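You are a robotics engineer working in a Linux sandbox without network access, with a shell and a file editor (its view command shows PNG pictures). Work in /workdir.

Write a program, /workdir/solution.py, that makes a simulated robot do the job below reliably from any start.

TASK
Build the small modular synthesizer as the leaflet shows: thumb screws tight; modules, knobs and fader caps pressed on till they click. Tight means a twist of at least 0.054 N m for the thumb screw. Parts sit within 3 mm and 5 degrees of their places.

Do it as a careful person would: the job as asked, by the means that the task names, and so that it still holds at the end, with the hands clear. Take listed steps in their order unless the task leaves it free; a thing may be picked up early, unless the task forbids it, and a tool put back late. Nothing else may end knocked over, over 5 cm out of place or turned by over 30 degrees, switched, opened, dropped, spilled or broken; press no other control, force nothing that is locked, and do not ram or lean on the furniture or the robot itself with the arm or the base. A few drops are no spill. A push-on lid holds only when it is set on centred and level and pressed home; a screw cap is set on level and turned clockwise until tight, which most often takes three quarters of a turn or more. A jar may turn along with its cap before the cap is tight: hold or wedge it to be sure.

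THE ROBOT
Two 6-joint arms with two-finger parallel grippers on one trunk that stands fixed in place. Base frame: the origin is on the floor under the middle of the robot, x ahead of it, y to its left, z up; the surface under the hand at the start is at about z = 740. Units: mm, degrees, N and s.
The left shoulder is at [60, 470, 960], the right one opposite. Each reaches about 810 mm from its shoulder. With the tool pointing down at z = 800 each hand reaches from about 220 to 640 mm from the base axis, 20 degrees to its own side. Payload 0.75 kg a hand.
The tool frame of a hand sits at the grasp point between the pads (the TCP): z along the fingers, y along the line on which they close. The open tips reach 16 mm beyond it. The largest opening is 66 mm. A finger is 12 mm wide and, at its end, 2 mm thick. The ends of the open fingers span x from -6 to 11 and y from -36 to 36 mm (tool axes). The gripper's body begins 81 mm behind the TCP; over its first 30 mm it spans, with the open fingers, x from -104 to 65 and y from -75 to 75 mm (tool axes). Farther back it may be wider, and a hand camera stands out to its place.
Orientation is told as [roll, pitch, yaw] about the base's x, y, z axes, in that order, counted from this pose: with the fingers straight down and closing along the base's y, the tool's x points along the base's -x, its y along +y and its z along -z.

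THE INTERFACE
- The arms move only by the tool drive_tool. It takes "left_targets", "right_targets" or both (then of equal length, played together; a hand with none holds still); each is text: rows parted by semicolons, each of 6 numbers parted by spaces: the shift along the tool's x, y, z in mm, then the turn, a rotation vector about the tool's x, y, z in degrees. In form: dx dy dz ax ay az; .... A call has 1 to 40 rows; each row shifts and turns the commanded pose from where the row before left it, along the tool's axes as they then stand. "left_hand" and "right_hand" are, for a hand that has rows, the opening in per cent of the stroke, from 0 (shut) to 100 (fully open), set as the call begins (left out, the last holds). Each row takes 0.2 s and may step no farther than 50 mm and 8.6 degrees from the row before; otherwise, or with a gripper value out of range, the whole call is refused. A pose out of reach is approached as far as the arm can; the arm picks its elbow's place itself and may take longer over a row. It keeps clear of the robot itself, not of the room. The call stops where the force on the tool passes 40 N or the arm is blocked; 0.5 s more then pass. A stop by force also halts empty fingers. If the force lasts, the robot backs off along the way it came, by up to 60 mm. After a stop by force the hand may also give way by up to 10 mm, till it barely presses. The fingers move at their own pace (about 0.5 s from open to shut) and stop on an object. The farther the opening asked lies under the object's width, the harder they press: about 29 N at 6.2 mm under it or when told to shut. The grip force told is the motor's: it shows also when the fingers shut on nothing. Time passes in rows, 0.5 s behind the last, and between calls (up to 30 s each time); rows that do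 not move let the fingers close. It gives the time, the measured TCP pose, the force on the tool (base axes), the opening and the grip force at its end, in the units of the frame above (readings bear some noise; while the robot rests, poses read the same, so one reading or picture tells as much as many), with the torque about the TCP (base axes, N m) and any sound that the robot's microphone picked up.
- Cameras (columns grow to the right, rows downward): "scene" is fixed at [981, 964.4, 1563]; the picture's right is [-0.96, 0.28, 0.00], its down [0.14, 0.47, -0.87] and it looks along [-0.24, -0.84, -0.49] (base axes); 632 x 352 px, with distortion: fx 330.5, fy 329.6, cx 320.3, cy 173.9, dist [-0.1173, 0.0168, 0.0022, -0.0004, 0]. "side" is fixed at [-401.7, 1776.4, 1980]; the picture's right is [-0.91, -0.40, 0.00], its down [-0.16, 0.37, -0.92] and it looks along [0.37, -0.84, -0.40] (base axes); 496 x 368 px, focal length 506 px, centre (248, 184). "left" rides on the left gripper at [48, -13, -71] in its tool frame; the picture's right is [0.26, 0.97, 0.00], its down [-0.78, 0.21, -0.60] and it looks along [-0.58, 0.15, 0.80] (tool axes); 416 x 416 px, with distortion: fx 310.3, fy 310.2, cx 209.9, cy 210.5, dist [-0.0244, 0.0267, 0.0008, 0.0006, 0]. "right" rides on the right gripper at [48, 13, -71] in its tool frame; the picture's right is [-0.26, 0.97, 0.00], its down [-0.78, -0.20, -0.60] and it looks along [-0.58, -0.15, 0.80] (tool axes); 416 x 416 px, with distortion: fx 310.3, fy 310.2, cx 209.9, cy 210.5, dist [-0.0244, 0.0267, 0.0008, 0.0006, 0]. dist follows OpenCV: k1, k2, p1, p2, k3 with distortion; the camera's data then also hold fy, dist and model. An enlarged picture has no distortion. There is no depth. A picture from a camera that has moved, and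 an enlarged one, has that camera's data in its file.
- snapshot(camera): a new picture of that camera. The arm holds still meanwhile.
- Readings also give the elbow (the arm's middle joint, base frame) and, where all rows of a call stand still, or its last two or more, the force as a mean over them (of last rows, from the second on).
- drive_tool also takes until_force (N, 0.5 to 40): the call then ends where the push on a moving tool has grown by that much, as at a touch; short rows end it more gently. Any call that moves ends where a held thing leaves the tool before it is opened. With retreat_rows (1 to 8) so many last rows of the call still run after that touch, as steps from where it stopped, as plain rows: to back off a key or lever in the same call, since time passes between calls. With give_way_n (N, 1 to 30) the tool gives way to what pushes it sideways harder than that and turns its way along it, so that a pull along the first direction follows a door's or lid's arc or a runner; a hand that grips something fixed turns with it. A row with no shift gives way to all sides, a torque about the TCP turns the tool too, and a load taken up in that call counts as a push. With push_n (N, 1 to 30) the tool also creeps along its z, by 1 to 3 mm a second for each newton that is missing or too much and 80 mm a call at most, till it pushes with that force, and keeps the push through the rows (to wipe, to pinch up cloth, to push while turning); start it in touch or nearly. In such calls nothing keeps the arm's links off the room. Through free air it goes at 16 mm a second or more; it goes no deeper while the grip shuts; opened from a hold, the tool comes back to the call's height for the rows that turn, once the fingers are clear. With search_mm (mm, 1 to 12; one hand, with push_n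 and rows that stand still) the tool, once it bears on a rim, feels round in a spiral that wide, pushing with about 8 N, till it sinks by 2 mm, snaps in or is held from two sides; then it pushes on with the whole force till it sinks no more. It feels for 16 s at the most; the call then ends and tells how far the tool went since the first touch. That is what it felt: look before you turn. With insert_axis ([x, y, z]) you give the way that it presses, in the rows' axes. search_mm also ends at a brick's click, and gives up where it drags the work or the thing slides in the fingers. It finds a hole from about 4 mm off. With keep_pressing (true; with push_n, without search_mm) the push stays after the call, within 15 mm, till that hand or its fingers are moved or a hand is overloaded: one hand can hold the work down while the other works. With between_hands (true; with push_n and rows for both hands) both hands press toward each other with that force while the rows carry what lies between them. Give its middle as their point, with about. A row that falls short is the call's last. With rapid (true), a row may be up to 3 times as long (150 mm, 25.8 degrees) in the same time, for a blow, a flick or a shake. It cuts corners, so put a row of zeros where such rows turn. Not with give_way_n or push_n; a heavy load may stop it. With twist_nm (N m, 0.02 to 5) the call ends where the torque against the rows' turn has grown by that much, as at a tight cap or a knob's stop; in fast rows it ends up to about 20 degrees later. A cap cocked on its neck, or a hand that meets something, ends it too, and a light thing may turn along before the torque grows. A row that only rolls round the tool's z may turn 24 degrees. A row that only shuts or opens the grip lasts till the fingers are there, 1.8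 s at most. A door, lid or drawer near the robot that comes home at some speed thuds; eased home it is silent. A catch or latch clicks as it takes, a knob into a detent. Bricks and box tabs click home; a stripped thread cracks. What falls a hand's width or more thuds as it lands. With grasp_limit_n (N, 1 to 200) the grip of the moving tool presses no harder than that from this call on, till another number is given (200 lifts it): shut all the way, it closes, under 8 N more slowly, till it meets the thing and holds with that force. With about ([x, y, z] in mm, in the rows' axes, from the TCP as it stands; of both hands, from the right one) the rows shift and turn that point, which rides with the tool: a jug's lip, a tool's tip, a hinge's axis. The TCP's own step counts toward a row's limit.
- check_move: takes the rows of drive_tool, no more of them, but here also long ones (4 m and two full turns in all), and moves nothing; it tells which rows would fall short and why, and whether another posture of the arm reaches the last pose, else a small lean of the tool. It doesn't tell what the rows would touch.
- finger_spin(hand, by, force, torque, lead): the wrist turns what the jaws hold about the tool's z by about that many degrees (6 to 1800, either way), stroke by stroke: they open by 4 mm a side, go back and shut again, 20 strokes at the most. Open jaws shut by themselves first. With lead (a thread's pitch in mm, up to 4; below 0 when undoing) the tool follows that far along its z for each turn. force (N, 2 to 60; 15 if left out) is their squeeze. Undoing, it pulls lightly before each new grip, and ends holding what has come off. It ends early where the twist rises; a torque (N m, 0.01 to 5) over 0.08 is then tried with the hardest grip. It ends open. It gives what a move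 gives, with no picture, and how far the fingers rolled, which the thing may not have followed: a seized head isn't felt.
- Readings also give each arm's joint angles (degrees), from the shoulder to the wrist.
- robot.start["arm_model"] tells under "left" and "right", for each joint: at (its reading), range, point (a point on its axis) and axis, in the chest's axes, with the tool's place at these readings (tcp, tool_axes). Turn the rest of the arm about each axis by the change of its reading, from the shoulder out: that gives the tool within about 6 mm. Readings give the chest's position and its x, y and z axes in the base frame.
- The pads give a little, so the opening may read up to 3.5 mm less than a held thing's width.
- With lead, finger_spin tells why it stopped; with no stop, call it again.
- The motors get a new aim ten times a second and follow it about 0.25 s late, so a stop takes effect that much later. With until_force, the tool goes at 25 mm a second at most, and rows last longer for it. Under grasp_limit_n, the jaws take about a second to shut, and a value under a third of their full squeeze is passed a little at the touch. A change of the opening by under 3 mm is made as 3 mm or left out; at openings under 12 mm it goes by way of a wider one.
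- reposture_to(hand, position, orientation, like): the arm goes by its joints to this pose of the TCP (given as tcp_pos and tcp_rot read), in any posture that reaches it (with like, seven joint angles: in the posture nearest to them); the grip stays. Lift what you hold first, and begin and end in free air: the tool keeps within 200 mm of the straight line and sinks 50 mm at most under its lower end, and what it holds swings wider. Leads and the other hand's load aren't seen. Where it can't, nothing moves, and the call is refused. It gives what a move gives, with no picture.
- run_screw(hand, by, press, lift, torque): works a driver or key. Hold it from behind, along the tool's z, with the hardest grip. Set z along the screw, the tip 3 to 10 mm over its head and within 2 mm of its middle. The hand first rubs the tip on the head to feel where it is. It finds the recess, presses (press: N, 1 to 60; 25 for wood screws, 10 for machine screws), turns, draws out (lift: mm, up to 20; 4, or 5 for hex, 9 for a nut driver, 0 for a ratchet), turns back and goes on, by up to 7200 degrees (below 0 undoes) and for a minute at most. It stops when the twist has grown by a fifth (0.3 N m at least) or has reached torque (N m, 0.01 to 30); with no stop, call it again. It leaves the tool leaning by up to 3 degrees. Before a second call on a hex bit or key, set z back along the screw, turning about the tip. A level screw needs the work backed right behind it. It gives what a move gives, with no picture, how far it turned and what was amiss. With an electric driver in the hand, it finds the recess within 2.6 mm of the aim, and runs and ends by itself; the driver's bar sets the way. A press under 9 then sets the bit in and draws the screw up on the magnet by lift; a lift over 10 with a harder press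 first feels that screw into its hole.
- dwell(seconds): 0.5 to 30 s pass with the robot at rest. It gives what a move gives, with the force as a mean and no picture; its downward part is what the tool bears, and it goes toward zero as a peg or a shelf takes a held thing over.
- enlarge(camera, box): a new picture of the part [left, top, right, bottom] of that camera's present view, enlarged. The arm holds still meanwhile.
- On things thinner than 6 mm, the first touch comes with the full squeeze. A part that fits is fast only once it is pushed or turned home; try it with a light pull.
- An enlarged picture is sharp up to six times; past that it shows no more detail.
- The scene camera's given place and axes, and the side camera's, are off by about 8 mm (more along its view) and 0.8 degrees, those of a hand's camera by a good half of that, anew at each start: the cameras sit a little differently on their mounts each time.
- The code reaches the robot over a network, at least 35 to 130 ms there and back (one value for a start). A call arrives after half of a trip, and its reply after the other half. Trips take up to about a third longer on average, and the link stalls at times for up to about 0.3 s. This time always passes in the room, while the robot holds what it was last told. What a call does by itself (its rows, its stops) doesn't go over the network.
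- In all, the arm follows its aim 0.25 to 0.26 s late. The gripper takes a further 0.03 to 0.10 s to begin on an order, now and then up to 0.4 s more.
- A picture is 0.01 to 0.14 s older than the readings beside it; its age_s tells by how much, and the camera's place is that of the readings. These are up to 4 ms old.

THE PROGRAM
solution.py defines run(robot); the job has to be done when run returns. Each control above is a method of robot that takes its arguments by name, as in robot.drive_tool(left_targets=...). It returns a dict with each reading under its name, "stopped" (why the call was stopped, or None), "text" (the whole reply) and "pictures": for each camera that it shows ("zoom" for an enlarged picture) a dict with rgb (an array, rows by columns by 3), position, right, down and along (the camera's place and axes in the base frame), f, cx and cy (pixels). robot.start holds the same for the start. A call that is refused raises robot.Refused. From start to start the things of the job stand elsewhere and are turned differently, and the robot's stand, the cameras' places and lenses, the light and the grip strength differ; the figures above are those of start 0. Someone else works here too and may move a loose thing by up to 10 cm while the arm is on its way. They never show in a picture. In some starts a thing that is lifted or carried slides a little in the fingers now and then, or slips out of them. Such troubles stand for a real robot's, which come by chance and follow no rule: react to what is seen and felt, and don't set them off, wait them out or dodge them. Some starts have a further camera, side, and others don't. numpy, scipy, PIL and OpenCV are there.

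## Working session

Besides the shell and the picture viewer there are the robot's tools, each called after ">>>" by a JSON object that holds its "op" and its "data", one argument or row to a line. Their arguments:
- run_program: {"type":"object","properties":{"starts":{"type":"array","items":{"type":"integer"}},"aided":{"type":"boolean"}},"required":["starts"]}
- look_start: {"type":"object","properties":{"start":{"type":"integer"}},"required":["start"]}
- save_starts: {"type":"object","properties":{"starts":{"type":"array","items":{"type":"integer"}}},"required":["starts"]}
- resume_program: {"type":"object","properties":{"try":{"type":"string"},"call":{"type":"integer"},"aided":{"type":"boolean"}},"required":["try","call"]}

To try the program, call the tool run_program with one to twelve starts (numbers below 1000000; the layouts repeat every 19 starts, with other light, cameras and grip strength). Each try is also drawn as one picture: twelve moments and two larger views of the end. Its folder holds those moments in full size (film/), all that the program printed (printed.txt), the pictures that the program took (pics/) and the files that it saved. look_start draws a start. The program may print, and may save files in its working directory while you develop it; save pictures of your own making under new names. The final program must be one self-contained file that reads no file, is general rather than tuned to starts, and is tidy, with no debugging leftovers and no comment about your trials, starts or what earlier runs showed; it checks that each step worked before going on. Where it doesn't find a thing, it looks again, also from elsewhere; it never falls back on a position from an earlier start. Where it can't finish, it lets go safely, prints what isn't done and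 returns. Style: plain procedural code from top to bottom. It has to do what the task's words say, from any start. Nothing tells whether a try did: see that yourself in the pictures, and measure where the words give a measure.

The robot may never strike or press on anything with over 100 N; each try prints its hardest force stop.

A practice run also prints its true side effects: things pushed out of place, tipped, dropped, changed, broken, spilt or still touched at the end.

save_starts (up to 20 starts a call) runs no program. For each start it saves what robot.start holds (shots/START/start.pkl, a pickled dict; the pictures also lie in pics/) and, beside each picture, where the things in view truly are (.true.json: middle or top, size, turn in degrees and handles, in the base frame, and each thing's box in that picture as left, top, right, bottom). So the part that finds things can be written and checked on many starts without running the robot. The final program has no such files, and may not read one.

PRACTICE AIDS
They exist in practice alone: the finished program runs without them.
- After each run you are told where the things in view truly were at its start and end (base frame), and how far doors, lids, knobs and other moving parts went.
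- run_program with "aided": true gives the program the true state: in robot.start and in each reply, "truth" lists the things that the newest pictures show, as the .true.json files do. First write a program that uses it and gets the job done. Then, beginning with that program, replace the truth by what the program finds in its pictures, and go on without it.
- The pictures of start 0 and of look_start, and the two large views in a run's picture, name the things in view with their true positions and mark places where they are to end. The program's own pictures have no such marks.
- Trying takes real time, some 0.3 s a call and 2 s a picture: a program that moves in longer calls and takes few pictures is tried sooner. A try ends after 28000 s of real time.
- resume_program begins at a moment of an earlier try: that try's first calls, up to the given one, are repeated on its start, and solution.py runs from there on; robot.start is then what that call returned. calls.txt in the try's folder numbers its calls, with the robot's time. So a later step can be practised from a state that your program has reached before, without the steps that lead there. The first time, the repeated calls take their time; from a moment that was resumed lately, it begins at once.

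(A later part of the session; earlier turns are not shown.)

>>> {"op": "run_program", "data": {
  "starts": [227,228,229,230,231,232,233,234,235,236,237,245]
}}

```text
start 227: the program ran to its end; ended at 2425 s after 1764 calls; force stops 0; side effects: none; picture: runs/054_start227/film.png
truly, at the start (base frame, mm): small synthesizer case middle [468.0, 84.0, 762.0], turned -71.0 degrees; walnut cheek middle [488.0, -205.0, 772.0], turned 0.0 degrees; walnut cheek middle [548.0, -272.0, 772.0], turned -179.0 degrees; oscillator module middle [389.0, 339.0, 773.0], turned 0.0 degrees; filter module middle [522.0, 339.0, 773.0], turned 0.0 degrees; envelope module middle [649.0, 358.0, 764.0], turned 90.0 degrees; mixer module middle [320.0, 340.0, 773.0], turned 0.0 degrees; output module middle [458.0, 339.0, 773.0], turned 0.0 degrees; thumb screw middle [425.0, -133.0, 763.0], turned -90.0 degrees; thumb screw middle [456.0, -125.0, 755.0], turned -46.0 degrees; thumb screw middle [425.0, -205.0, 763.0], turned -90.0 degrees; thumb screw middle [425.0, -241.0, 763.0], turned -90.0 degrees; thumb screw middle [425.0, -277.0, 763.0], turned -90.0 degrees; red topped knob middle [315.0, -180.0, 757.0], turned -90.0 degrees; red topped knob middle [392.0, -207.0, 757.0], turned -83.0 degrees; blue topped knob middle [324.0, -322.0, 748.0], turned 3.0 degrees
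truly, at the end (base frame, mm): small synthesizer case middle [462.0, 84.0, 762.0], turned -71.0 degrees; walnut cheek middle [507.0, -49.0, 771.0], turned -72.0 degrees; walnut cheek middle [418.0, 217.0, 771.0], turned 109.0 degrees; oscillator module middle [431.0, 177.0, 783.0], turned -71.0 degrees; filter module middle [448.0, 126.0, 783.0], turned -71.0 degrees; envelope module middle [464.0, 80.0, 783.0], turned -71.0 degrees; mixer module middle [479.0, 33.0, 783.0], turned -71.0 degrees; output module middle [495.0, -13.0, 783.0], turned -72.0 degrees; thumb screw middle [377.0, 159.0, 788.0], turned -103.0 degrees; thumb screw middle [441.0, -31.0, 788.0], turned -123.0 degrees; thumb screw middle [394.0, 108.0, 788.0], turned -79.0 degrees; thumb screw middle [410.0, 61.0, 788.0], turned -125.0 degrees; thumb screw middle [425.0, 15.0, 788.0], turned 77.0 degrees; red topped knob middle [450.0, 183.0, 797.0], turned 113.0 degrees; red topped knob middle [418.0, 172.0, 797.0], turned -111.0 degrees; blue topped knob middle [435.0, 121.0, 797.0], turned -19.0 degrees
The synthesizer is built.

start 228: the program ran to its end; ended at 2171 s after 1642 calls; force stops 0; side effects: none; picture: runs/054_start228/film.png
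truly, at the start (base frame, mm): small synthesizer case middle [456.0, 41.0, 762.0], turned -92.0 degrees; walnut cheek middle [438.0, -255.0, 772.0], turned 0.0 degrees; walnut cheek middle [498.0, -255.0, 772.0], turned 0.0 degrees; oscillator module middle [329.0, 330.0, 773.0], turned 0.0 degrees; filter module middle [462.0, 330.0, 773.0], turned 0.0 degrees; envelope module middle [526.0, 330.0, 773.0], turned 0.0 degrees; mixer module middle [260.0, 330.0, 773.0], turned 0.0 degrees; output module middle [398.0, 330.0, 773.0], turned 0.0 degrees; thumb screw middle [408.0, -211.0, 755.0], turned 62.0 degrees; thumb screw middle [352.0, -325.0, 755.0], turned 138.0 degrees; thumb screw middle [375.0, -255.0, 763.0], turned -90.0 degrees; thumb screw middle [375.0, -291.0, 763.0], turned -90.0 degrees; thumb screw middle [406.0, -294.0, 755.0], turned 37.0 degrees; red topped knob middle [320.0, -280.0, 757.0], turned -90.0 degrees; blue topped knob middle [339.0, -368.0, 748.0], turned 80.0 degrees; yellow topped knob middle [320.0, -330.0, 757.0], turned -90.0 degrees
truly, at the end (base frame, mm): small synthesizer case middle [450.0, 38.0, 762.0], turned -92.0 degrees; walnut cheek middle [445.0, -102.0, 771.0], turned -92.0 degrees; walnut cheek middle [455.0, 178.0, 771.0], turned -92.0 degrees; oscillator module middle [454.0, 135.0, 783.0], turned -92.0 degrees; filter module middle [452.0, 82.0, 783.0], turned -92.0 degrees; envelope module middle [450.0, 33.0, 783.0], turned -92.0 degrees; mixer module middle [448.0, -16.0, 783.0], turned -93.0 degrees; output module middle [447.0, -65.0, 783.0], turned -92.0 degrees; thumb screw middle [393.0, 35.0, 788.0], turned 157.0 degrees; thumb screw middle [395.0, 84.0, 788.0], turned 109.0 degrees; thumb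 screw middle [391.0, -14.0, 788.0], turned -100.0 degrees; red topped knob middle [474.0, 135.0, 797.0], turned -159.0 degrees; red topped knob middle [440.0, 136.0, 797.0], turned 165.0 degrees; blue topped knob middle [438.0, 82.0, 797.0], turned -163.0 degrees; blue topped knob middle [472.0, 81.0, 797.0], turned 7.0 degrees; yellow topped knob middle [470.0, 32.0, 797.0], turned -179.0 degrees
The synthesizer is built.

start 229: the program ran to its end; ended at 2253 s after 1751 calls; force stops 0; side effects: none; picture: runs/054_start229/film.png
truly, at the start (base frame, mm): small synthesizer case middle [474.0, 35.0, 762.0], turned -78.0 degrees; walnut cheek middle [538.0, -255.0, 772.0], turned 0.0 degrees; walnut cheek middle [694.0, -315.0, 763.0], turned -9.0 degrees; oscillator module middle [429.0, 310.0, 773.0], turned 0.0 degrees; filter module middle [562.0, 310.0, 773.0], turned 0.0 degrees; envelope module middle [626.0, 310.0, 773.0], turned 0.0 degrees; mixer module middle [360.0, 310.0, 773.0], turned 0.0 degrees; output module middle [498.0, 310.0, 773.0], turned 0.0 degrees; thumb screw middle [511.0, -299.0, 756.0], turned 99.0 degrees; thumb screw middle [475.0, -219.0, 763.0], turned -90.0 degrees; thumb screw middle [475.0, -255.0, 763.0], turned -90.0 degrees; thumb screw middle [475.0, -291.0, 763.0], turned -90.0 degrees; thumb screw middle [509.0, -201.0, 756.0], turned -77.0 degrees; red topped knob middle [365.0, -230.0, 757.0], turned -90.0 degrees; red topped knob middle [443.0, -271.0, 757.0], turned -56.0 degrees; blue topped knob middle [589.0, -368.0, 748.0], turned 15.0 degrees
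truly, at the end (base frame, mm): small synthesizer case middle [352.0, 75.0, 762.0], turned -93.0 degrees; walnut cheek middle [346.0, -65.0, 771.0], turned -93.0 degrees; walnut cheek middle [359.0, 216.0, 771.0], turned -93.0 degrees; oscillator module middle [357.0, 172.0, 783.0], turned -93.0 degrees; filter module middle [354.0, 119.0, 783.0], turned -92.0 degrees; envelope module middle [352.0, 70.0, 783.0], turned -93.0 degrees; mixer module middle [350.0, 21.0, 783.0], turned -92.0 degrees; output module middle [348.0, -28.0, 783.0], turned -92.0 degrees; thumb screw middle [291.0, -25.0, 788.0], turned -146.0 degrees; thumb screw middle [300.0, 175.0, 788.0], turned -122.0 degrees; thumb screw middle [297.0, 121.0, 788.0], turned 166.0 degrees; thumb screw middle [295.0, 73.0, 788.0], turned -166.0 degrees; thumb screw middle [293.0, 24.0, 788.0], turned 6.0 degrees; red topped knob middle [377.0, 171.0, 796.0], turned -136.0 degrees; red topped knob middle [343.0, 173.0, 796.0], turned 110.0 degrees; blue topped knob middle [340.0, 119.0, 797.0], turned -13.0 degrees
Mishap: the case has moved
The synthesizer is built.

start 230: the program ran to its end; ended at 2304 s after 1745 calls; force stops 0; side effects: none; picture: runs/054_start230/film.png
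truly, at the start (base frame, mm): small synthesizer case middle [520.0, 35.0, 762.0], turned -74.0 degrees; walnut cheek middle [538.0, -255.0, 772.0], turned 0.0 degrees; walnut cheek middle [680.0, -264.0, 768.0], turned 104.0 degrees; oscillator module middle [429.0, 328.0, 773.0], turned 1.0 degrees; filter module middle [562.0, 331.0, 773.0], turned 1.0 degrees; envelope module middle [625.0, 332.0, 773.0], turned 1.0 degrees; mixer module middle [360.0, 326.0, 773.0], turned 1.0 degrees; output module middle [498.0, 329.0, 773.0], turned 1.0 degrees; thumb screw middle [505.0, -213.0, 755.0], turned -9.0 degrees; thumb screw middle [475.0, -219.0, 763.0], turned -90.0 degrees; thumb screw middle [504.0, -249.0, 755.0], turned 54.0 degrees; thumb screw middle [475.0, -291.0, 763.0], turned -90.0 degrees; thumb screw middle [503.0, -337.0, 755.0], turned 42.0 degrees; red topped knob middle [356.0, -322.0, 757.0], turned 177.0 degrees; red topped knob middle [430.0, -284.0, 757.0], turned 42.0 degrees; blue topped knob middle [571.0, -256.0, 757.0], turned -166.0 degrees
truly, at the end (base frame, mm): small synthesizer case middle [516.0, 36.0, 762.0], turned -73.0 degrees; walnut cheek middle [558.0, -98.0, 771.0], turned -73.0 degrees; walnut cheek middle [475.0, 170.0, 771.0], turned -73.0 degrees; oscillator module middle [487.0, 129.0, 783.0], turned -73.0 degrees; filter module middle [503.0, 77.0, 783.0], turned -73.0 degrees; envelope module middle [517.0, 31.0, 783.0], turned -73.0 degrees; mixer module middle [532.0, -16.0, 783.0], turned -73.0 degrees; output module middle [546.0, -62.0, 783.0], turned -73.0 degrees; thumb screw middle [463.0, 14.0, 788.0], turned -72.0 degrees; thumb screw middle [433.0, 112.0, 788.0], turned -97.0 degrees; thumb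 screw middle [477.0, -33.0, 788.0], turned 175.0 degrees; thumb screw middle [448.0, 61.0, 788.0], turned -101.0 degrees; thumb screw middle [492.0, -79.0, 788.0], turned 115.0 degrees; red topped knob middle [474.0, 125.0, 797.0], turned -80.0 degrees; red topped knob middle [506.0, 135.0, 797.0], turned 149.0 degrees; blue topped knob middle [490.0, 73.0, 797.0], turned -180.0 degrees
The synthesizer is built.

start 231: the program ran to its end; ended at 2391 s after 1836 calls; force stops 0; side effects: none; picture: runs/054_start231/film.png
truly, at the start (base frame, mm): small synthesizer case middle [426.0, -7.0, 762.0], turned -100.0 degrees; walnut cheek middle [488.0, -305.0, 772.0], turned 0.0 degrees; walnut cheek middle [631.0, -373.0, 763.0], turned -26.0 degrees; oscillator module middle [377.0, 292.0, 773.0], turned 7.0 degrees; filter module middle [509.0, 308.0, 773.0], turned 7.0 degrees; envelope module middle [629.0, 380.0, 761.0], turned -11.0 degrees; mixer module middle [309.0, 283.0, 773.0], turned 7.0 degrees; output module middle [446.0, 300.0, 773.0], turned 7.0 degrees; thumb screw middle [457.0, -239.0, 756.0], turned 158.0 degrees; thumb screw middle [425.0, -269.0, 763.0], turned -90.0 degrees; thumb screw middle [452.0, -315.0, 756.0], turned 55.0 degrees; thumb screw middle [457.0, -366.0, 756.0], turned 74.0 degrees; thumb screw middle [403.0, -328.0, 756.0], turned 87.0 degrees; red topped knob middle [565.0, -418.0, 748.0], turned 101.0 degrees; red topped knob middle [370.0, -330.0, 757.0], turned -90.0 degrees; blue topped knob middle [315.0, -380.0, 757.0], turned -90.0 degrees
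truly, at the end (base frame, mm): small synthesizer case middle [421.0, -6.0, 762.0], turned -100.0 degrees; walnut cheek middle [397.0, -145.0, 771.0], turned 80.0 degrees; walnut cheek middle [446.0, 132.0, 771.0], turned 80.0 degrees; oscillator module middle [438.0, 90.0, 783.0], turned -100.0 degrees; filter module middle [429.0, 37.0, 783.0], turned -100.0 degrees; envelope module middle [420.0, -11.0, 783.0], turned -101.0 degrees; mixer module middle [412.0, -59.0, 783.0], turned -100.0 degrees; output module middle [403.0, -107.0, 783.0], turned -100.0 degrees; thumb screw middle [373.0, 47.0, 788.0], turned -104.0 degrees; thumb screw middle [382.0, 100.0, 788.0], turned -149.0 degrees; thumb screw middle [355.0, -49.0, 788.0], turned -33.0 degrees; thumb screw middle [364.0, -1.0, 788.0], turned -48.0 degrees; thumb screw middle [347.0, -97.0, 788.0], turned -149.0 degrees; red topped knob middle [425.0, 92.0, 797.0], turned 74.0 degrees; red topped knob middle [458.0, 86.0, 797.0], turned -157.0 degrees; blue topped knob middle [415.0, 39.0, 797.0], turned -103.0 degrees
Mishap: the grasp of the screw failed
Mishap: the grasp of the screw failed
Mishap: the screw couldn't be grasped where it lay
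Mishap: the screw couldn't be grasped where it lay
Mishap: the screw couldn't be grasped where it lay
The synthesizer is built.

start 232: the program ran to its end; ended at 2064 s after 1491 calls; force stops 0; side effects: none; picture: runs/054_start232/film.png
truly, at the start (base frame, mm): small synthesizer case middle [446.0, -76.0, 762.0], turned -93.0 degrees; walnut cheek middle [438.0, -355.0, 772.0], turned 0.0 degrees; walnut cheek middle [568.0, -396.0, 763.0], turned -149.0 degrees; oscillator module middle [334.0, 240.0, 773.0], turned 8.0 degrees; filter module middle [466.0, 258.0, 773.0], turned 8.0 degrees; envelope module middle [529.0, 267.0, 773.0], turned 8.0 degrees; mixer module middle [266.0, 230.0, 773.0], turned 8.0 degrees; output module middle [403.0, 249.0, 773.0], turned 8.0 degrees; thumb screw middle [375.0, -283.0, 763.0], turned -90.0 degrees; thumb screw middle [375.0, -319.0, 763.0], turned -90.0 degrees; thumb screw middle [375.0, -355.0, 763.0], turned -90.0 degrees; thumb screw middle [375.0, -391.0, 763.0], turned -90.0 degrees; thumb screw middle [375.0, -427.0, 763.0], turned -90.0 degrees; red topped knob middle [330.0, -384.0, 757.0], turned 152.0 degrees; yellow topped knob middle [320.0, -430.0, 757.0], turned -90.0 degrees; green fader cap middle [403.0, -487.0, 746.0], turned 92.0 degrees
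truly, at the end (base frame, mm): small synthesizer case middle [443.0, -82.0, 762.0], turned -92.0 degrees; walnut cheek middle [437.0, -222.0, 771.0], turned 87.0 degrees; walnut cheek middle [449.0, 58.0, 771.0], turned 87.0 degrees; oscillator module middle [447.0, 16.0, 783.0], turned -93.0 degrees; filter module middle [444.0, -38.0, 783.0], turned -93.0 degrees; envelope module middle [442.0, -87.0, 783.0], turned -92.0 degrees; mixer module middle [440.0, -136.0, 783.0], turned -93.0 degrees; output module middle [438.0, -184.0, 783.0], turned -92.0 degrees; thumb screw middle [390.0, 18.0, 788.0], turned 154.0 degrees; thumb screw middle [387.0, -36.0, 788.0], turned 92.0 degrees; thumb screw middle [385.0, -84.0, 788.0], turned -41.0 degrees; thumb screw middle [383.0, -133.0, 788.0], turned 167.0 degrees; red topped knob middle [467.0, 15.0, 797.0], turned 73.0 degrees; blue topped knob middle [430.0, -37.0, 797.0], turned 24.0 degrees; blue topped knob middle [464.0, -39.0, 797.0], turned 77.0 degrees; yellow topped knob middle [462.0, -88.0, 797.0], turned -151.0 degrees
The synthesizer is built.

start 233: the program ran to its end; ended at 2258 s after 1639 calls; force stops 0; side effects: none; picture: runs/054_start233/film.png
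truly, at the start (base frame, mm): small synthesizer case middle [451.0, 83.0, 762.0], turned -80.0 degrees; walnut cheek middle [488.0, -205.0, 772.0], turned 0.0 degrees; walnut cheek middle [630.0, -243.0, 763.0], turned -20.0 degrees; oscillator module middle [385.0, 350.0, 773.0], turned 1.0 degrees; filter module middle [518.0, 353.0, 773.0], turned 1.0 degrees; envelope module middle [642.0, 443.0, 759.0], turned 179.0 degrees; mixer module middle [316.0, 348.0, 773.0], turned 1.0 degrees; output module middle [454.0, 351.0, 773.0], turned 1.0 degrees; thumb screw middle [425.0, -133.0, 763.0], turned -90.0 degrees; thumb screw middle [425.0, -169.0, 763.0], turned -90.0 degrees; thumb screw middle [425.0, -205.0, 763.0], turned -90.0 degrees; thumb screw middle [425.0, -241.0, 763.0], turned -90.0 degrees; thumb screw middle [425.0, -277.0, 763.0], turned -90.0 degrees; red topped knob middle [315.0, -180.0, 757.0], turned -90.0 degrees; red topped knob middle [370.0, -230.0, 757.0], turned -90.0 degrees; blue topped knob middle [548.0, -318.0, 748.0], turned -4.0 degrees
truly, at the end (base frame, mm): small synthesizer case middle [449.0, 82.0, 762.0], turned -82.0 degrees; walnut cheek middle [469.0, -57.0, 771.0], turned 98.0 degrees; walnut cheek middle [430.0, 221.0, 771.0], turned 98.0 degrees; oscillator module middle [435.0, 179.0, 783.0], turned -82.0 degrees; filter module middle [443.0, 125.0, 783.0], turned -82.0 degrees; envelope module middle [450.0, 77.0, 783.0], turned -82.0 degrees; mixer module middle [457.0, 29.0, 783.0], turned -82.0 degrees; output module middle [463.0, -20.0, 783.0], turned -82.0 degrees; thumb screw middle [387.0, 117.0, 788.0], turned -144.0 degrees; thumb screw middle [393.0, 69.0, 788.0], turned -126.0 degrees; thumb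 screw middle [400.0, 21.0, 788.0], turned 139.0 degrees; thumb screw middle [407.0, -28.0, 788.0], turned -178.0 degrees; red topped knob middle [455.0, 182.0, 797.0], turned -150.0 degrees; red topped knob middle [422.0, 177.0, 797.0], turned 103.0 degrees; blue topped knob middle [429.0, 123.0, 797.0], turned -95.0 degrees; blue topped knob middle [463.0, 128.0, 797.0], turned -90.0 degrees
The synthesizer is built.

start 234: the program ran to its end; ended at 2376 s after 1736 calls; force stops 0; side effects: none; picture: runs/054_start234/film.png
truly, at the start (base frame, mm): small synthesizer case middle [443.0, 78.0, 762.0], turned -84.0 degrees; walnut cheek middle [438.0, -205.0, 772.0], turned 0.0 degrees; walnut cheek middle [575.0, -242.0, 768.0], turned 131.0 degrees; oscillator module middle [329.0, 360.0, 773.0], turned 0.0 degrees; filter module middle [462.0, 360.0, 773.0], turned 0.0 degrees; envelope module middle [616.0, 388.0, 759.0], turned 16.0 degrees; mixer module middle [260.0, 360.0, 773.0], turned 0.0 degrees; output module middle [398.0, 360.0, 773.0], turned 0.0 degrees; thumb screw middle [406.0, -171.0, 756.0], turned -7.0 degrees; thumb screw middle [401.0, -285.0, 756.0], turned 123.0 degrees; blue topped knob middle [473.0, -235.0, 757.0], turned -136.0 degrees; green fader cap middle [476.0, -280.0, 755.0], turned 22.0 degrees; knob board middle [380.0, -205.0, 750.0], turned -90.0 degrees; yellow plug middle [671.0, -366.0, 751.0], turned 0.0 degrees; yellow patch lead middle [691.0, -260.0, 748.0]; module holder middle [395.0, 360.0, 757.0], turned 0.0 degrees
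truly, at the end (base frame, mm): small synthesizer case middle [439.0, 78.0, 762.0], turned -85.0 degrees; walnut cheek middle [426.0, 217.0, 771.0], turned -84.0 degrees; walnut cheek middle [453.0, -62.0, 771.0], turned 95.0 degrees; oscillator module middle [430.0, 175.0, 783.0], turned -85.0 degrees; filter module middle [435.0, 121.0, 783.0], turned -84.0 degrees; envelope module middle [440.0, 73.0, 783.0], turned -84.0 degrees; mixer module middle [445.0, 24.0, 783.0], turned -84.0 degrees; output module middle [449.0, -25.0, 783.0], turned -85.0 degrees; thumb screw middle [378.0, 116.0, 788.0], turned -127.0 degrees; thumb screw middle [383.0, 67.0, 788.0], turned -162.0 degrees; thumb screw middle [388.0, 19.0, 788.0], turned 28.0 degrees; red topped knob middle [416.0, 173.0, 797.0], turned 48.0 degrees; red topped knob middle [450.0, 177.0, 797.0], turned 80.0 degrees; blue topped knob middle [421.0, 120.0, 797.0], turned -4.0 degrees; blue topped knob middle [455.0, 123.0, 797.0], turned -135.0 degrees; yellow topped knob middle [460.0, 74.0, 797.0], turned -177.0 degrees
Mishap: the cheek slipped out of the fingers
Mishap: the grasp of the red knob failed
The synthesizer is built.

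start 235: the program ran to its end; ended at 2261 s after 1754 calls; force stops 0; side effects: none; picture: runs/054_start235/film.png
truly, at the start (base frame, mm): small synthesizer case middle [433.0, 38.0, 762.0], turned -81.0 degrees; walnut cheek middle [438.0, -255.0, 772.0], turned 0.0 degrees; walnut cheek middle [598.0, -295.0, 751.0], turned 0.0 degrees; oscillator module middle [337.0, 329.0, 773.0], turned 5.0 degrees; filter module middle [470.0, 340.0, 773.0], turned 5.0 degrees; envelope module middle [592.0, 367.0, 763.0], turned 155.0 degrees; mixer module middle [269.0, 324.0, 773.0], turned 5.0 degrees; output module middle [406.0, 335.0, 773.0], turned 5.0 degrees; thumb screw middle [405.0, -305.0, 755.0], turned -3.0 degrees; thumb screw middle [375.0, -219.0, 763.0], turned -90.0 degrees; thumb screw middle [375.0, -255.0, 763.0], turned -90.0 degrees; thumb screw middle [375.0, -291.0, 763.0], turned -90.0 degrees; thumb screw middle [348.0, -172.0, 755.0], turned 146.0 degrees; red topped knob middle [320.0, -280.0, 757.0], turned -90.0 degrees; blue topped knob middle [244.0, -374.0, 748.0], turned 176.0 degrees; blue topped knob middle [320.0, -180.0, 757.0], turned -90.0 degrees
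truly, at the end (base frame, mm): small synthesizer case middle [427.0, 40.0, 762.0], turned -80.0 degrees; walnut cheek middle [451.0, -99.0, 771.0], turned -81.0 degrees; walnut cheek middle [404.0, 178.0, 771.0], turned 100.0 degrees; oscillator module middle [411.0, 136.0, 783.0], turned -81.0 degrees; filter module middle [420.0, 83.0, 783.0], turned -80.0 degrees; envelope module middle [428.0, 35.0, 783.0], turned -80.0 degrees; mixer module middle [436.0, -13.0, 783.0], turned -80.0 degrees; output module middle [444.0, -61.0, 783.0], turned -80.0 degrees; thumb screw middle [364.0, 73.0, 788.0], turned -36.0 degrees; thumb screw middle [372.0, 25.0, 788.0], turned -125.0 degrees; thumb screw middle [380.0, -23.0, 788.0], turned -106.0 degrees; red topped knob middle [431.0, 139.0, 797.0], turned -11.0 degrees; red topped knob middle [397.0, 134.0, 797.0], turned 53.0 degrees; blue topped knob middle [406.0, 81.0, 797.0], turned 105.0 degrees; blue topped knob middle [440.0, 86.0, 797.0], turned -10.0 degrees; yellow topped knob middle [448.0, 38.0, 797.0], turned -39.0 degrees
The synthesizer is built.

start 236: the program ran to its end; ended at 2271 s after 1736 calls; force stops 0; side effects: none; picture: runs/054_start236/film.png
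truly, at the start (base frame, mm): small synthesizer case middle [433.0, 43.0, 762.0], turned -99.0 degrees; walnut cheek middle [438.0, -255.0, 772.0], turned 0.0 degrees; walnut cheek middle [545.0, -314.0, 769.0], turned 152.0 degrees; oscillator module middle [324.0, 329.0, 773.0], turned -7.0 degrees; filter module middle [456.0, 313.0, 773.0], turned -7.0 degrees; envelope module middle [599.0, 339.0, 759.0], turned 128.0 degrees; mixer module middle [255.0, 337.0, 773.0], turned -7.0 degrees; output module middle [392.0, 321.0, 773.0], turned -7.0 degrees; thumb screw middle [408.0, -180.0, 755.0], turned -151.0 degrees; thumb screw middle [403.0, -252.0, 755.0], turned -74.0 degrees; thumb screw middle [403.0, -289.0, 755.0], turned -105.0 degrees; thumb screw middle [350.0, -213.0, 755.0], turned -37.0 degrees; thumb screw middle [375.0, -327.0, 763.0], turned -90.0 degrees; red topped knob middle [417.0, -350.0, 757.0], turned -116.0 degrees; red topped knob middle [320.0, -280.0, 757.0], turned -90.0 degrees; blue topped knob middle [320.0, -180.0, 757.0], turned -90.0 degrees
truly, at the end (base frame, mm): small synthesizer case middle [428.0, 45.0, 762.0], turned -99.0 degrees; walnut cheek middle [406.0, -93.0, 771.0], turned -99.0 degrees; walnut cheek middle [451.0, 184.0, 771.0], turned -99.0 degrees; oscillator module middle [444.0, 141.0, 783.0], turned -99.0 degrees; filter module middle [435.0, 88.0, 783.0], turned -99.0 degrees; envelope module middle [427.0, 40.0, 783.0], turned -100.0 degrees; mixer module middle [419.0, -8.0, 783.0], turned -100.0 degrees; output module middle [411.0, -56.0, 783.0], turned -100.0 degrees; thumb screw middle [379.0, 97.0, 788.0], turned 8.0 degrees; thumb screw middle [363.0, 1.0, 788.0], turned -164.0 degrees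; thumb screw middle [371.0, 49.0, 788.0], turned 45.0 degrees; red topped knob middle [430.0, 143.0, 797.0], turned -148.0 degrees; red topped knob middle [464.0, 138.0, 797.0], turned -12.0 degrees; blue topped knob middle [421.0, 90.0, 797.0], turned 166.0 degrees; blue topped knob middle [455.0, 85.0, 797.0], turned -165.0 degrees; yellow topped knob middle [447.0, 37.0, 797.0], turned 48.0 degrees
The synthesizer is built.

start 237: the program ran to its end; ended at 2415 s after 1889 calls; force stops 0; side effects: none; picture: runs/054_start237/film.png
truly, at the start (base frame, mm): small synthesizer case middle [492.0, 144.0, 762.0], turned -87.0 degrees; walnut cheek middle [488.0, -155.0, 772.0], turned 0.0 degrees; walnut cheek middle [621.0, -158.0, 763.0], turned 15.0 degrees; oscillator module middle [376.0, 406.0, 773.0], turned 3.0 degrees; filter module middle [508.0, 412.0, 773.0], turned 3.0 degrees; envelope module middle [596.0, 512.0, 759.0], turned -88.0 degrees; mixer module middle [307.0, 403.0, 773.0], turned 3.0 degrees; output module middle [444.0, 409.0, 773.0], turned 3.0 degrees; thumb screw middle [446.0, -76.0, 756.0], turned 155.0 degrees; thumb screw middle [455.0, -216.0, 756.0], turned -131.0 degrees; thumb screw middle [457.0, -116.0, 756.0], turned -141.0 degrees; thumb screw middle [425.0, -191.0, 763.0], turned -90.0 degrees; thumb screw middle [425.0, -227.0, 763.0], turned -90.0 degrees; red topped knob middle [302.0, -154.0, 757.0], turned 0.0 degrees; red topped knob middle [370.0, -180.0, 757.0], turned -90.0 degrees; blue topped knob middle [310.0, -264.0, 748.0], turned 106.0 degrees
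truly, at the end (base frame, mm): small synthesizer case middle [486.0, 148.0, 762.0], turned -88.0 degrees; walnut cheek middle [492.0, 8.0, 771.0], turned -88.0 degrees; walnut cheek middle [480.0, 288.0, 771.0], turned 93.0 degrees; oscillator module middle [481.0, 245.0, 783.0], turned -87.0 degrees; filter module middle [484.0, 192.0, 783.0], turned -88.0 degrees; envelope module middle [486.0, 143.0, 783.0], turned -87.0 degrees; mixer module middle [488.0, 94.0, 783.0], turned -87.0 degrees; output module middle [490.0, 45.0, 783.0], turned -88.0 degrees; thumb screw middle [431.0, 92.0, 788.0], turned -83.0 degrees; thumb screw middle [429.0, 140.0, 788.0], turned -110.0 degrees; thumb screw middle [427.0, 189.0, 788.0], turned -144.0 degrees; red topped knob middle [501.0, 246.0, 797.0], turned 30.0 degrees; red topped knob middle [467.0, 245.0, 797.0], turned -133.0 degrees; blue topped knob middle [470.0, 191.0, 797.0], turned -125.0 degrees; blue topped knob middle [504.0, 192.0, 797.0], turned 23.0 degrees; yellow topped knob middle [506.0, 144.0, 797.0], turned -153.0 degrees
Mishap: the screw is not between the fingers
Mishap: the grasp of the screw failed
Mishap: the screw couldn't be grasped where it lay
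The synthesizer is built.

start 245: the program ran to its end; ended at 2543 s after 1907 calls; force stops 0; side effects: none; picture: runs/054_start245/film.png
truly, at the start (base frame, mm): small synthesizer case middle [420.0, -11.0, 762.0], turned -97.0 degrees; walnut cheek middle [438.0, -305.0, 772.0], turned 0.0 degrees; walnut cheek middle [571.0, -286.0, 748.0], turned -9.0 degrees; oscillator module middle [329.0, 279.0, 773.0], turned 15.0 degrees; filter module middle [457.0, 314.0, 773.0], turned 15.0 degrees; envelope module middle [519.0, 331.0, 773.0], turned 15.0 degrees; mixer module middle [262.0, 261.0, 773.0], turned 15.0 degrees; output module middle [395.0, 297.0, 773.0], turned 15.0 degrees; thumb screw middle [403.0, -383.0, 755.0], turned 61.0 degrees; thumb screw middle [398.0, -300.0, 755.0], turned 42.0 degrees; thumb screw middle [348.0, -361.0, 755.0], turned 149.0 degrees; thumb screw middle [400.0, -243.0, 755.0], turned 136.0 degrees; green fader cap middle [429.0, -421.0, 748.0], turned -95.0 degrees; knob board middle [380.0, -305.0, 750.0], turned -90.0 degrees; module holder middle [392.0, 296.0, 757.0], turned 15.0 degrees; synthesizer leaflet middle [706.0, -22.0, 873.0], turned -91.0 degrees
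truly, at the end (base frame, mm): small synthesizer case middle [419.0, -16.0, 762.0], turned -94.0 degrees; walnut cheek middle [408.0, -156.0, 771.0], turned 86.0 degrees; walnut cheek middle [430.0, 124.0, 771.0], turned 86.0 degrees; oscillator module middle [426.0, 81.0, 783.0], turned -94.0 degrees; filter module middle [422.0, 28.0, 783.0], turned -94.0 degrees; envelope module middle [419.0, -21.0, 783.0], turned -95.0 degrees; mixer module middle [415.0, -70.0, 783.0], turned -94.0 degrees; output module middle [411.0, -118.0, 783.0], turned -94.0 degrees; thumb screw middle [370.0, 86.0, 788.0], turned 31.0 degrees; thumb screw middle [362.0, -17.0, 788.0], turned 107.0 degrees; thumb screw middle [358.0, -65.0, 788.0], turned 78.0 degrees; thumb screw middle [366.0, 32.0, 788.0], turned -103.0 degrees; red topped knob middle [412.0, 82.0, 797.0], turned 50.0 degrees; red topped knob middle [446.0, 80.0, 797.0], turned 168.0 degrees; blue topped knob middle [408.0, 29.0, 797.0], turned 108.0 degrees; blue topped knob middle [442.0, 26.0, 797.0], turned -28.0 degrees
Mishap: the grasp of the screw failed
The synthesizer is built.
```

```bash
cd /workdir; cmp solution.py final_054.py; L=""; for d in runs/054_start*; do L="$L $(ls $d/pics/*.png | sort -V | tail -1)"; done; echo $L; python3 m.py /tmp/a.png 4 450 $L; tail -30 runs/054_start229/calls.txt | cut -c1-150; grep -n "def in_the_way" -A14 src/75_case.py; grep -n "def find_moved" -A22 src/65_survey.py
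```

```text
runs/054_start227/pics/1833_left.png runs/054_start228/pics/1710_left.png runs/054_start229/pics/1819_zoom.png runs/054_start230/pics/1813_left.png runs/054_start231/pics/1904_left.png runs/054_start232/pics/1556_left.png runs/054_start233/pics/1706_left.png runs/054_start234/pics/1804_left.png runs/054_start235/pics/1821_left.png runs/054_start236/pics/1803_left.png runs/054_start237/pics/1958_left.png runs/054_start245/pics/1976_left.png
1722 2219.2 s drive_tool
1723 2220.1 s drive_tool
1724 2221.1 s drive_tool
1725 2222.1 s drive_tool
1726 2223.2 s drive_tool
1727 2223.3 s enlarge
1728 2224.9 s drive_tool
1729 2228.9 s drive_tool
1730 2228.9 s enlarge
1731 2230.2 s drive_tool
1732 2230.2 s enlarge
1733 2231.3 s drive_tool
1734 2232.2 s drive_tool
1735 2233.2 s drive_tool
1736 2234.2 s drive_tool
1737 2235.2 s drive_tool
1738 2236.1 s drive_tool
1739 2237.1 s drive_tool
1740 2238.1 s drive_tool
1741 2239.0 s drive_tool
1742 2240.0 s drive_tool
1743 2240.0 s enlarge
1744 2241.3 s drive_tool
1745 2242.4 s drive_tool
1746 2243.6 s drive_tool
1747 2244.6 s drive_tool
1748 2245.9 s drive_tool
1749 2247.5 s drive_tool
1750 2247.6 s enlarge
1751 2252.9 s drive_tool
14:def in_the_way(goal):
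15-    """The things that the case would brush against on its way to a goal, or come to stand too near to."""
16-    inverses, found = inv(np.r_[[placed(world.case)], case_way(goal)]), []
17-    for thing in known_things([world.case, world.table, world.left.tool, world.right.tool]):
18-        points = apply(inverses @ placed(thing), skin(thing.shape['corners'][:1], 8 if thing.family != 'leaflet' else 20))
19-        gaps = np.max(abs(points[..., :2]) - (149, 70), -1).min(1)
20-        if gaps.min() < min(gaps[0] - 1, 8) or gaps[-1] < min(gaps[0] - 1, 8 if thing.family in FURNISHINGS else 20):
21-            found.append(thing)
22-    return found
23-
24-
25-def margin_of(poses):
26-    """How much table is left in front of the case, for a small part to fall on."""
27-    return apply(poses, SHAPES['case']['corners'][0])[..., 0].min(-1) - max(world.edge, NEAREST)
28-
214:def find_moved():
215-    """Looks for the furnishings that were missed at their places. What stood on one is taken to have gone along."""
216-    for base in [thing for thing in world.things if thing.family in FURNISHINGS and thing.missed]:
217-        outer = base.shape['corners'][0].max(0)[:2]
218-        load = [thing for thing in known_things([world.table]) if thing.parent is None and thing.family not in FURNISHINGS
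219-                and np.all(abs((inv(placed(base)) @ placed(thing))[:2, 3]) < outer)]
220-        for thing in load:
221-            put(thing, placed(thing), 0, base)
222-        found = find_again(base)
223-        log('FOUND AGAIN', found, where(base))  # dev
224-        for thing in load:
225-            put(thing, placed(thing), leeway(thing, 1.5))
226-        base.known, base.missed = True, base is world.case and not found
227-    if world.case.missed:
228-        raise Mishap('the case is lost')
229-
230-
231-def find_table_edge(views):
232-    """The table's near edge is where, with nothing on it, its top sharply ends against the darker floor.
233-    The robot's own beam makes such a line too, but a nearer one."""
234-    trials, ys, scores = grid(np.arange(130, 400, 2.0), np.arange(-0.06, 0.061, 0.006)).reshape(-1, 2), np.arange(-350, 351, 10), 0
235-    lines = np.stack(np.broadcast_arrays(trials[:, :1] + trials[:, 1:] * ys, ys, TABLE_TOP), -1)
236-    for view in views:
```

View /tmp/a.png

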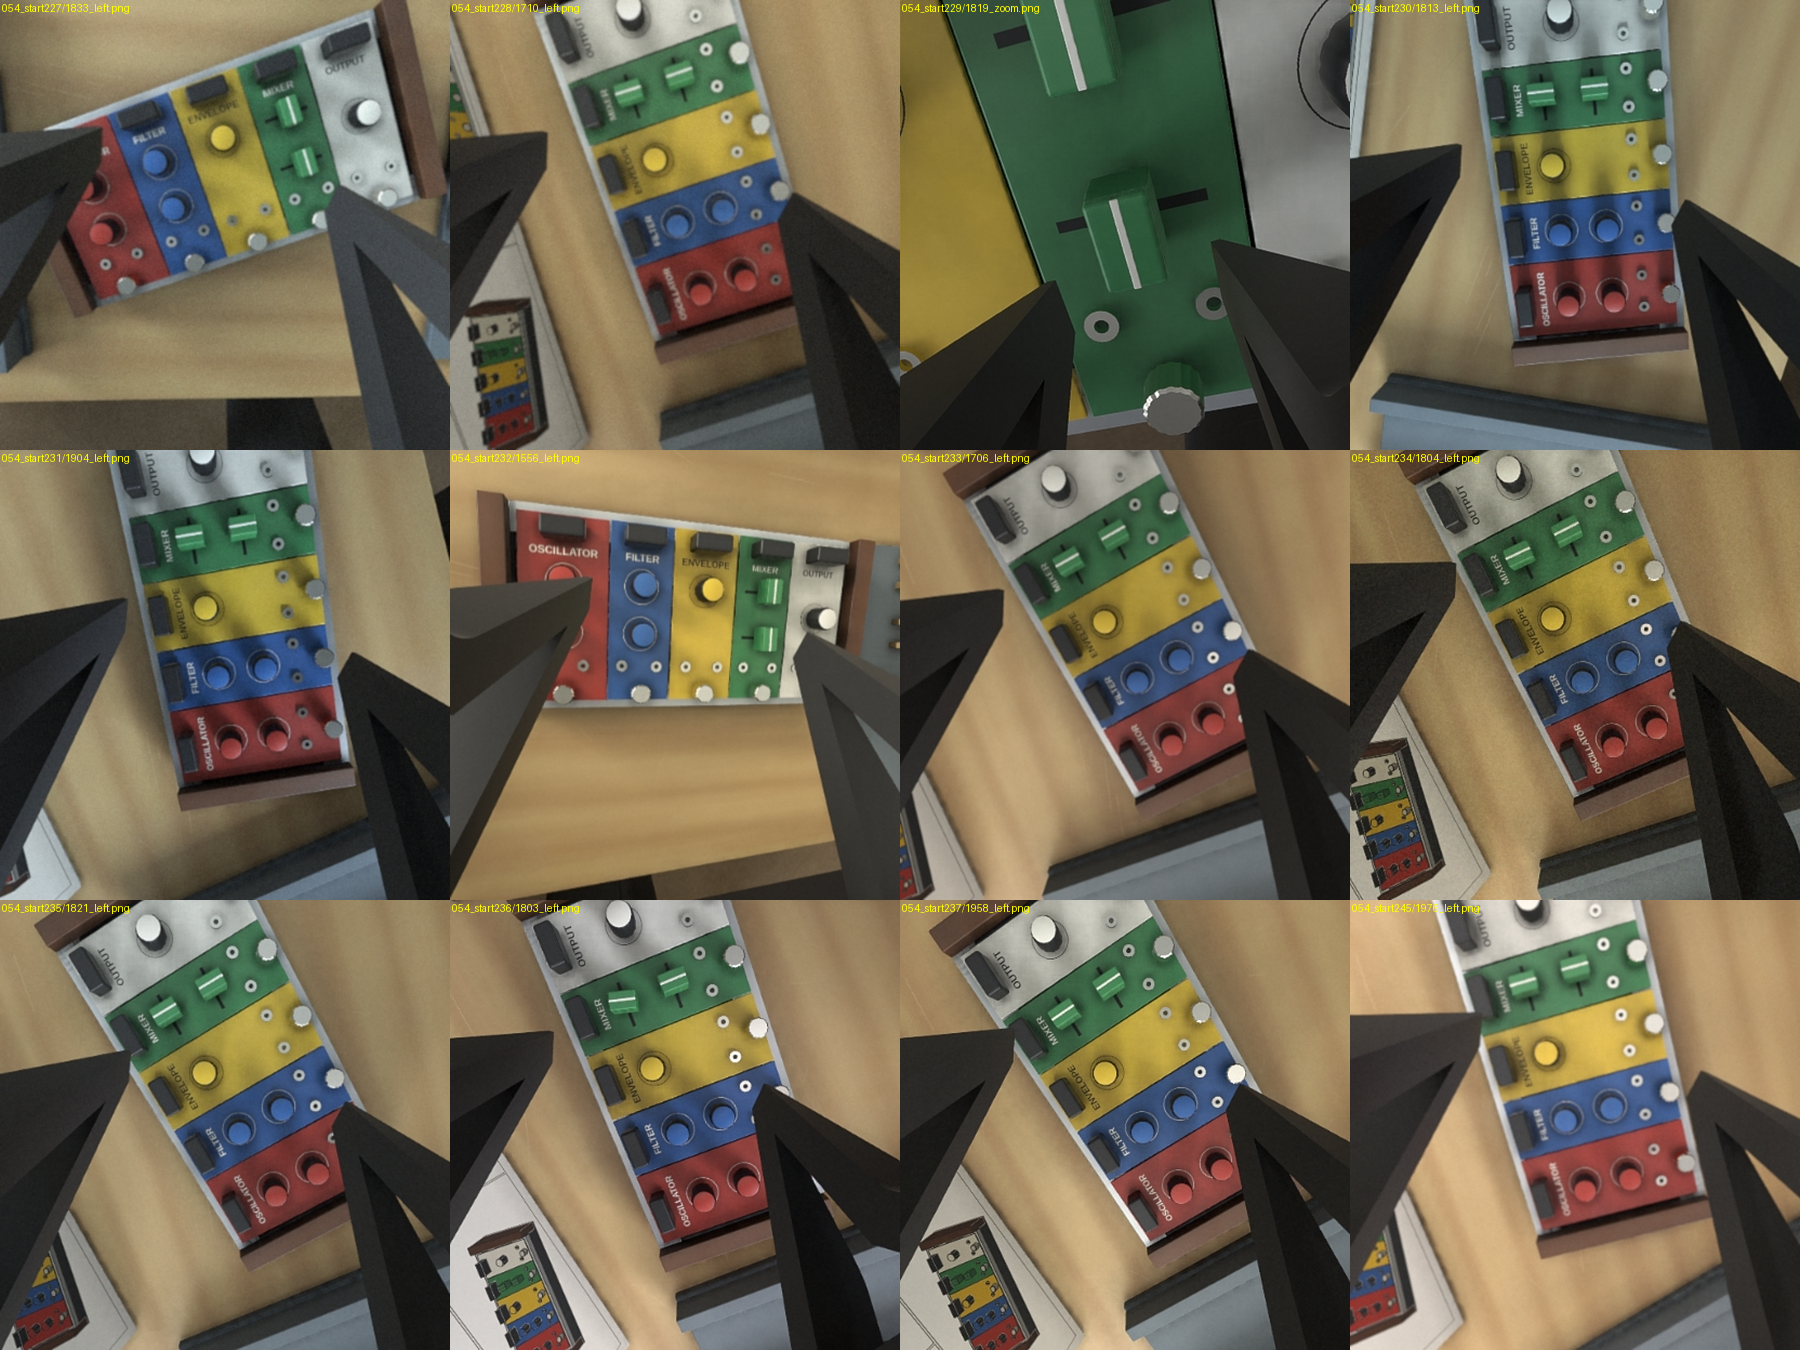

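```bash
cd /workdir && cat runs/054_start229/printed.txt; ls runs/054_start229/film | head -20; cat src/75_case.py; grep -v drive_tool runs/054_start229/calls.txt | awk '$4=="snapshot"{print $1":"$2}' | tr '\n' ' ' | tail -c 1200
```

```text
Mishap: the case has moved
The synthesizer is built.
00_0s.png
01_54s.png
02_127s.png
03_233s.png
04_360s.png
05_548s.png
06_787s.png
07_974s.png
08_1199s.png
09_1556s.png
10_1918s.png
11_2253s.png
# ---------------------------------------------------------------- where the case is best worked on

def module_seat(colour):
    return pose(at=(MODULES[colour][1], 0, RAIL_TOP + PANEL))


def case_way(goal):
    """The poses through which the case slides to a goal."""
    start = placed(world.case)
    step = step_between(start, goal)
    return np.array([nudged(start, share * step) for share in np.linspace(0, 1, int(norm(step * [1, 1, 1, 2, 2, 2]) / 25) + 2)[1:]])


def in_the_way(goal):
    """The things that the case would brush against on its way to a goal, or come to stand too near to."""
    inverses, found = inv(np.r_[[placed(world.case)], case_way(goal)]), []
    for thing in known_things([world.case, world.table, world.left.tool, world.right.tool]):
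        points = apply(inverses @ placed(thing), skin(thing.shape['corners'][:1], 8 if thing.family != 'leaflet' else 20))
        gaps = np.max(abs(points[..., :2]) - (149, 70), -1).min(1)
        if gaps.min() < min(gaps[0] - 1, 8) or gaps[-1] < min(gaps[0] - 1, 8 if thing.family in FURNISHINGS else 20):
            found.append(thing)
    return found


def margin_of(poses):
    """How much table is left in front of the case, for a small part to fall on."""
    return apply(poses, SHAPES['case']['corners'][0])[..., 0].min(-1) - max(world.edge, NEAREST)


def work_pose(for_modules):
    """A pose of the case in which the arms easily reach the seats of the modules or else those of the small parts,
    with nothing in the way there. The arm on whose side these lie is preferred."""
    here = placed(world.case)
    places = np.array(list(itertools.product(np.arange(max(world.edge, NEAREST) + 71, 520, 14), range(-200, 221, 15), range(-130, -49, 8))))
    poses = pose(about(2, places[:, 2]), places * [1, 1, 0] + TABLE_TOP * Z)
    poses = np.r_[[here], poses[margin_of(poses) > 0]]
    costs = np.hypot(norm((poses - here)[:, :3, 3], axis=1), 5 * angle_between(poses[:, :3, 0], here[:3, 0])) / 250
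    costs[1:] += 1
    costs += np.clip(1 - margin_of(poses) / 50, 0, 1) * (0.5 if for_modules else 2)
    for thing in known_things():
        if extent(thing) < 30:  # the hand needs room to pick it up
            gaps = np.max(abs(apply(inv(poses), placed(thing)[:3, 3])[:, :2]) - (149, 70), 1)
            costs += np.clip(2 - gaps / 30, 0, 1.5) * (1 + 3 * setbacks_at(thing, placed(thing)))
    for colour, (_, _, shafts) in MODULES.items():
        seats = poses[:, None] @ module_seat(colour)
        if for_modules:
            costs += np.minimum(reach_costs(seats @ grasps_of('module').poses, 12)[0].min(1), 30)
        else:
            left, right = reach_costs(seats @ pose(POINTING_DOWN, [(0, y, 25) for y in (SCREW_Y, *shafts)]), 0)
            costs += np.minimum(np.minimum(left + 0.7, right), 30).sum(1)
    best = next(k for k in np.argsort(costs) if k == 0 or not in_the_way(poses[k]))
    log('work pose', costs[best], costs.min(), poses[best][:3, 3], heading(poses[best][:3, 0]))  # dev
    return poses[best]


4:5.5 6:6.9 8:8.6 10:9.8 12:11.2 14:12.4 16:14.5 18:15.7 20:17.3 22:18.7 24:19.9 26:21.2 28:24.6 30:26.1 32:28.5 34:31.6 36:33.6 38:35.4 40:37.5 42:39.0 44:40.8 71:108.3 73:109.5 75:111.2 77:112.4 79:113.9 81:115.1 83:117.1 85:118.6 87:120.0 89:121.2 91:122.8 93:124.2 95:127.1 97:129.2 99:131.8 101:133.9 103:135.8 105:138.6 111:146.5 113:147.8 119:158.8 121:161.4 197:302.7 204:309.5 207:314.2 211:317.7 223:328.5 227:332.3 229:333.5 238:346.3 246:353.5 250:361.5 259:370.7 262:378.6 272:388.1 276:394.6 280:397.9 292:409.5 305:422.3 318:434.6 328:444.0 339:454.5 349:463.3 353:467.4 355:468.7 365:486.4 373:496.2 394:524.5 396:527.1 398:529.0 405:535.5 409:541.4 411:542.8 424:554.7 428:558.5 430:560.0 443:575.7 450:582.0 454:588.3 456:589.9 469:601.7 473:605.7 475:607.4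 488:624.5 494:637.2 501:643.5 505:650.6 507:652.4 520:664.2 524:667.9 526:669.5 536:682.7 545:691.5 549:697.2 551:698.9 562:708.9 575:720.7 579:724.6 581:726.3 593:741.0 601:749.1 605:755.1 607:756.6 616:764.6 620:768.6 623:776.3 676:835.7 780:990.2 876:1142.0 1027:1362.0 1099:1485.4 1210:1618.4 1376:1826.6 1443:1902.3 1489:1956.6 1684:2174.0 
```

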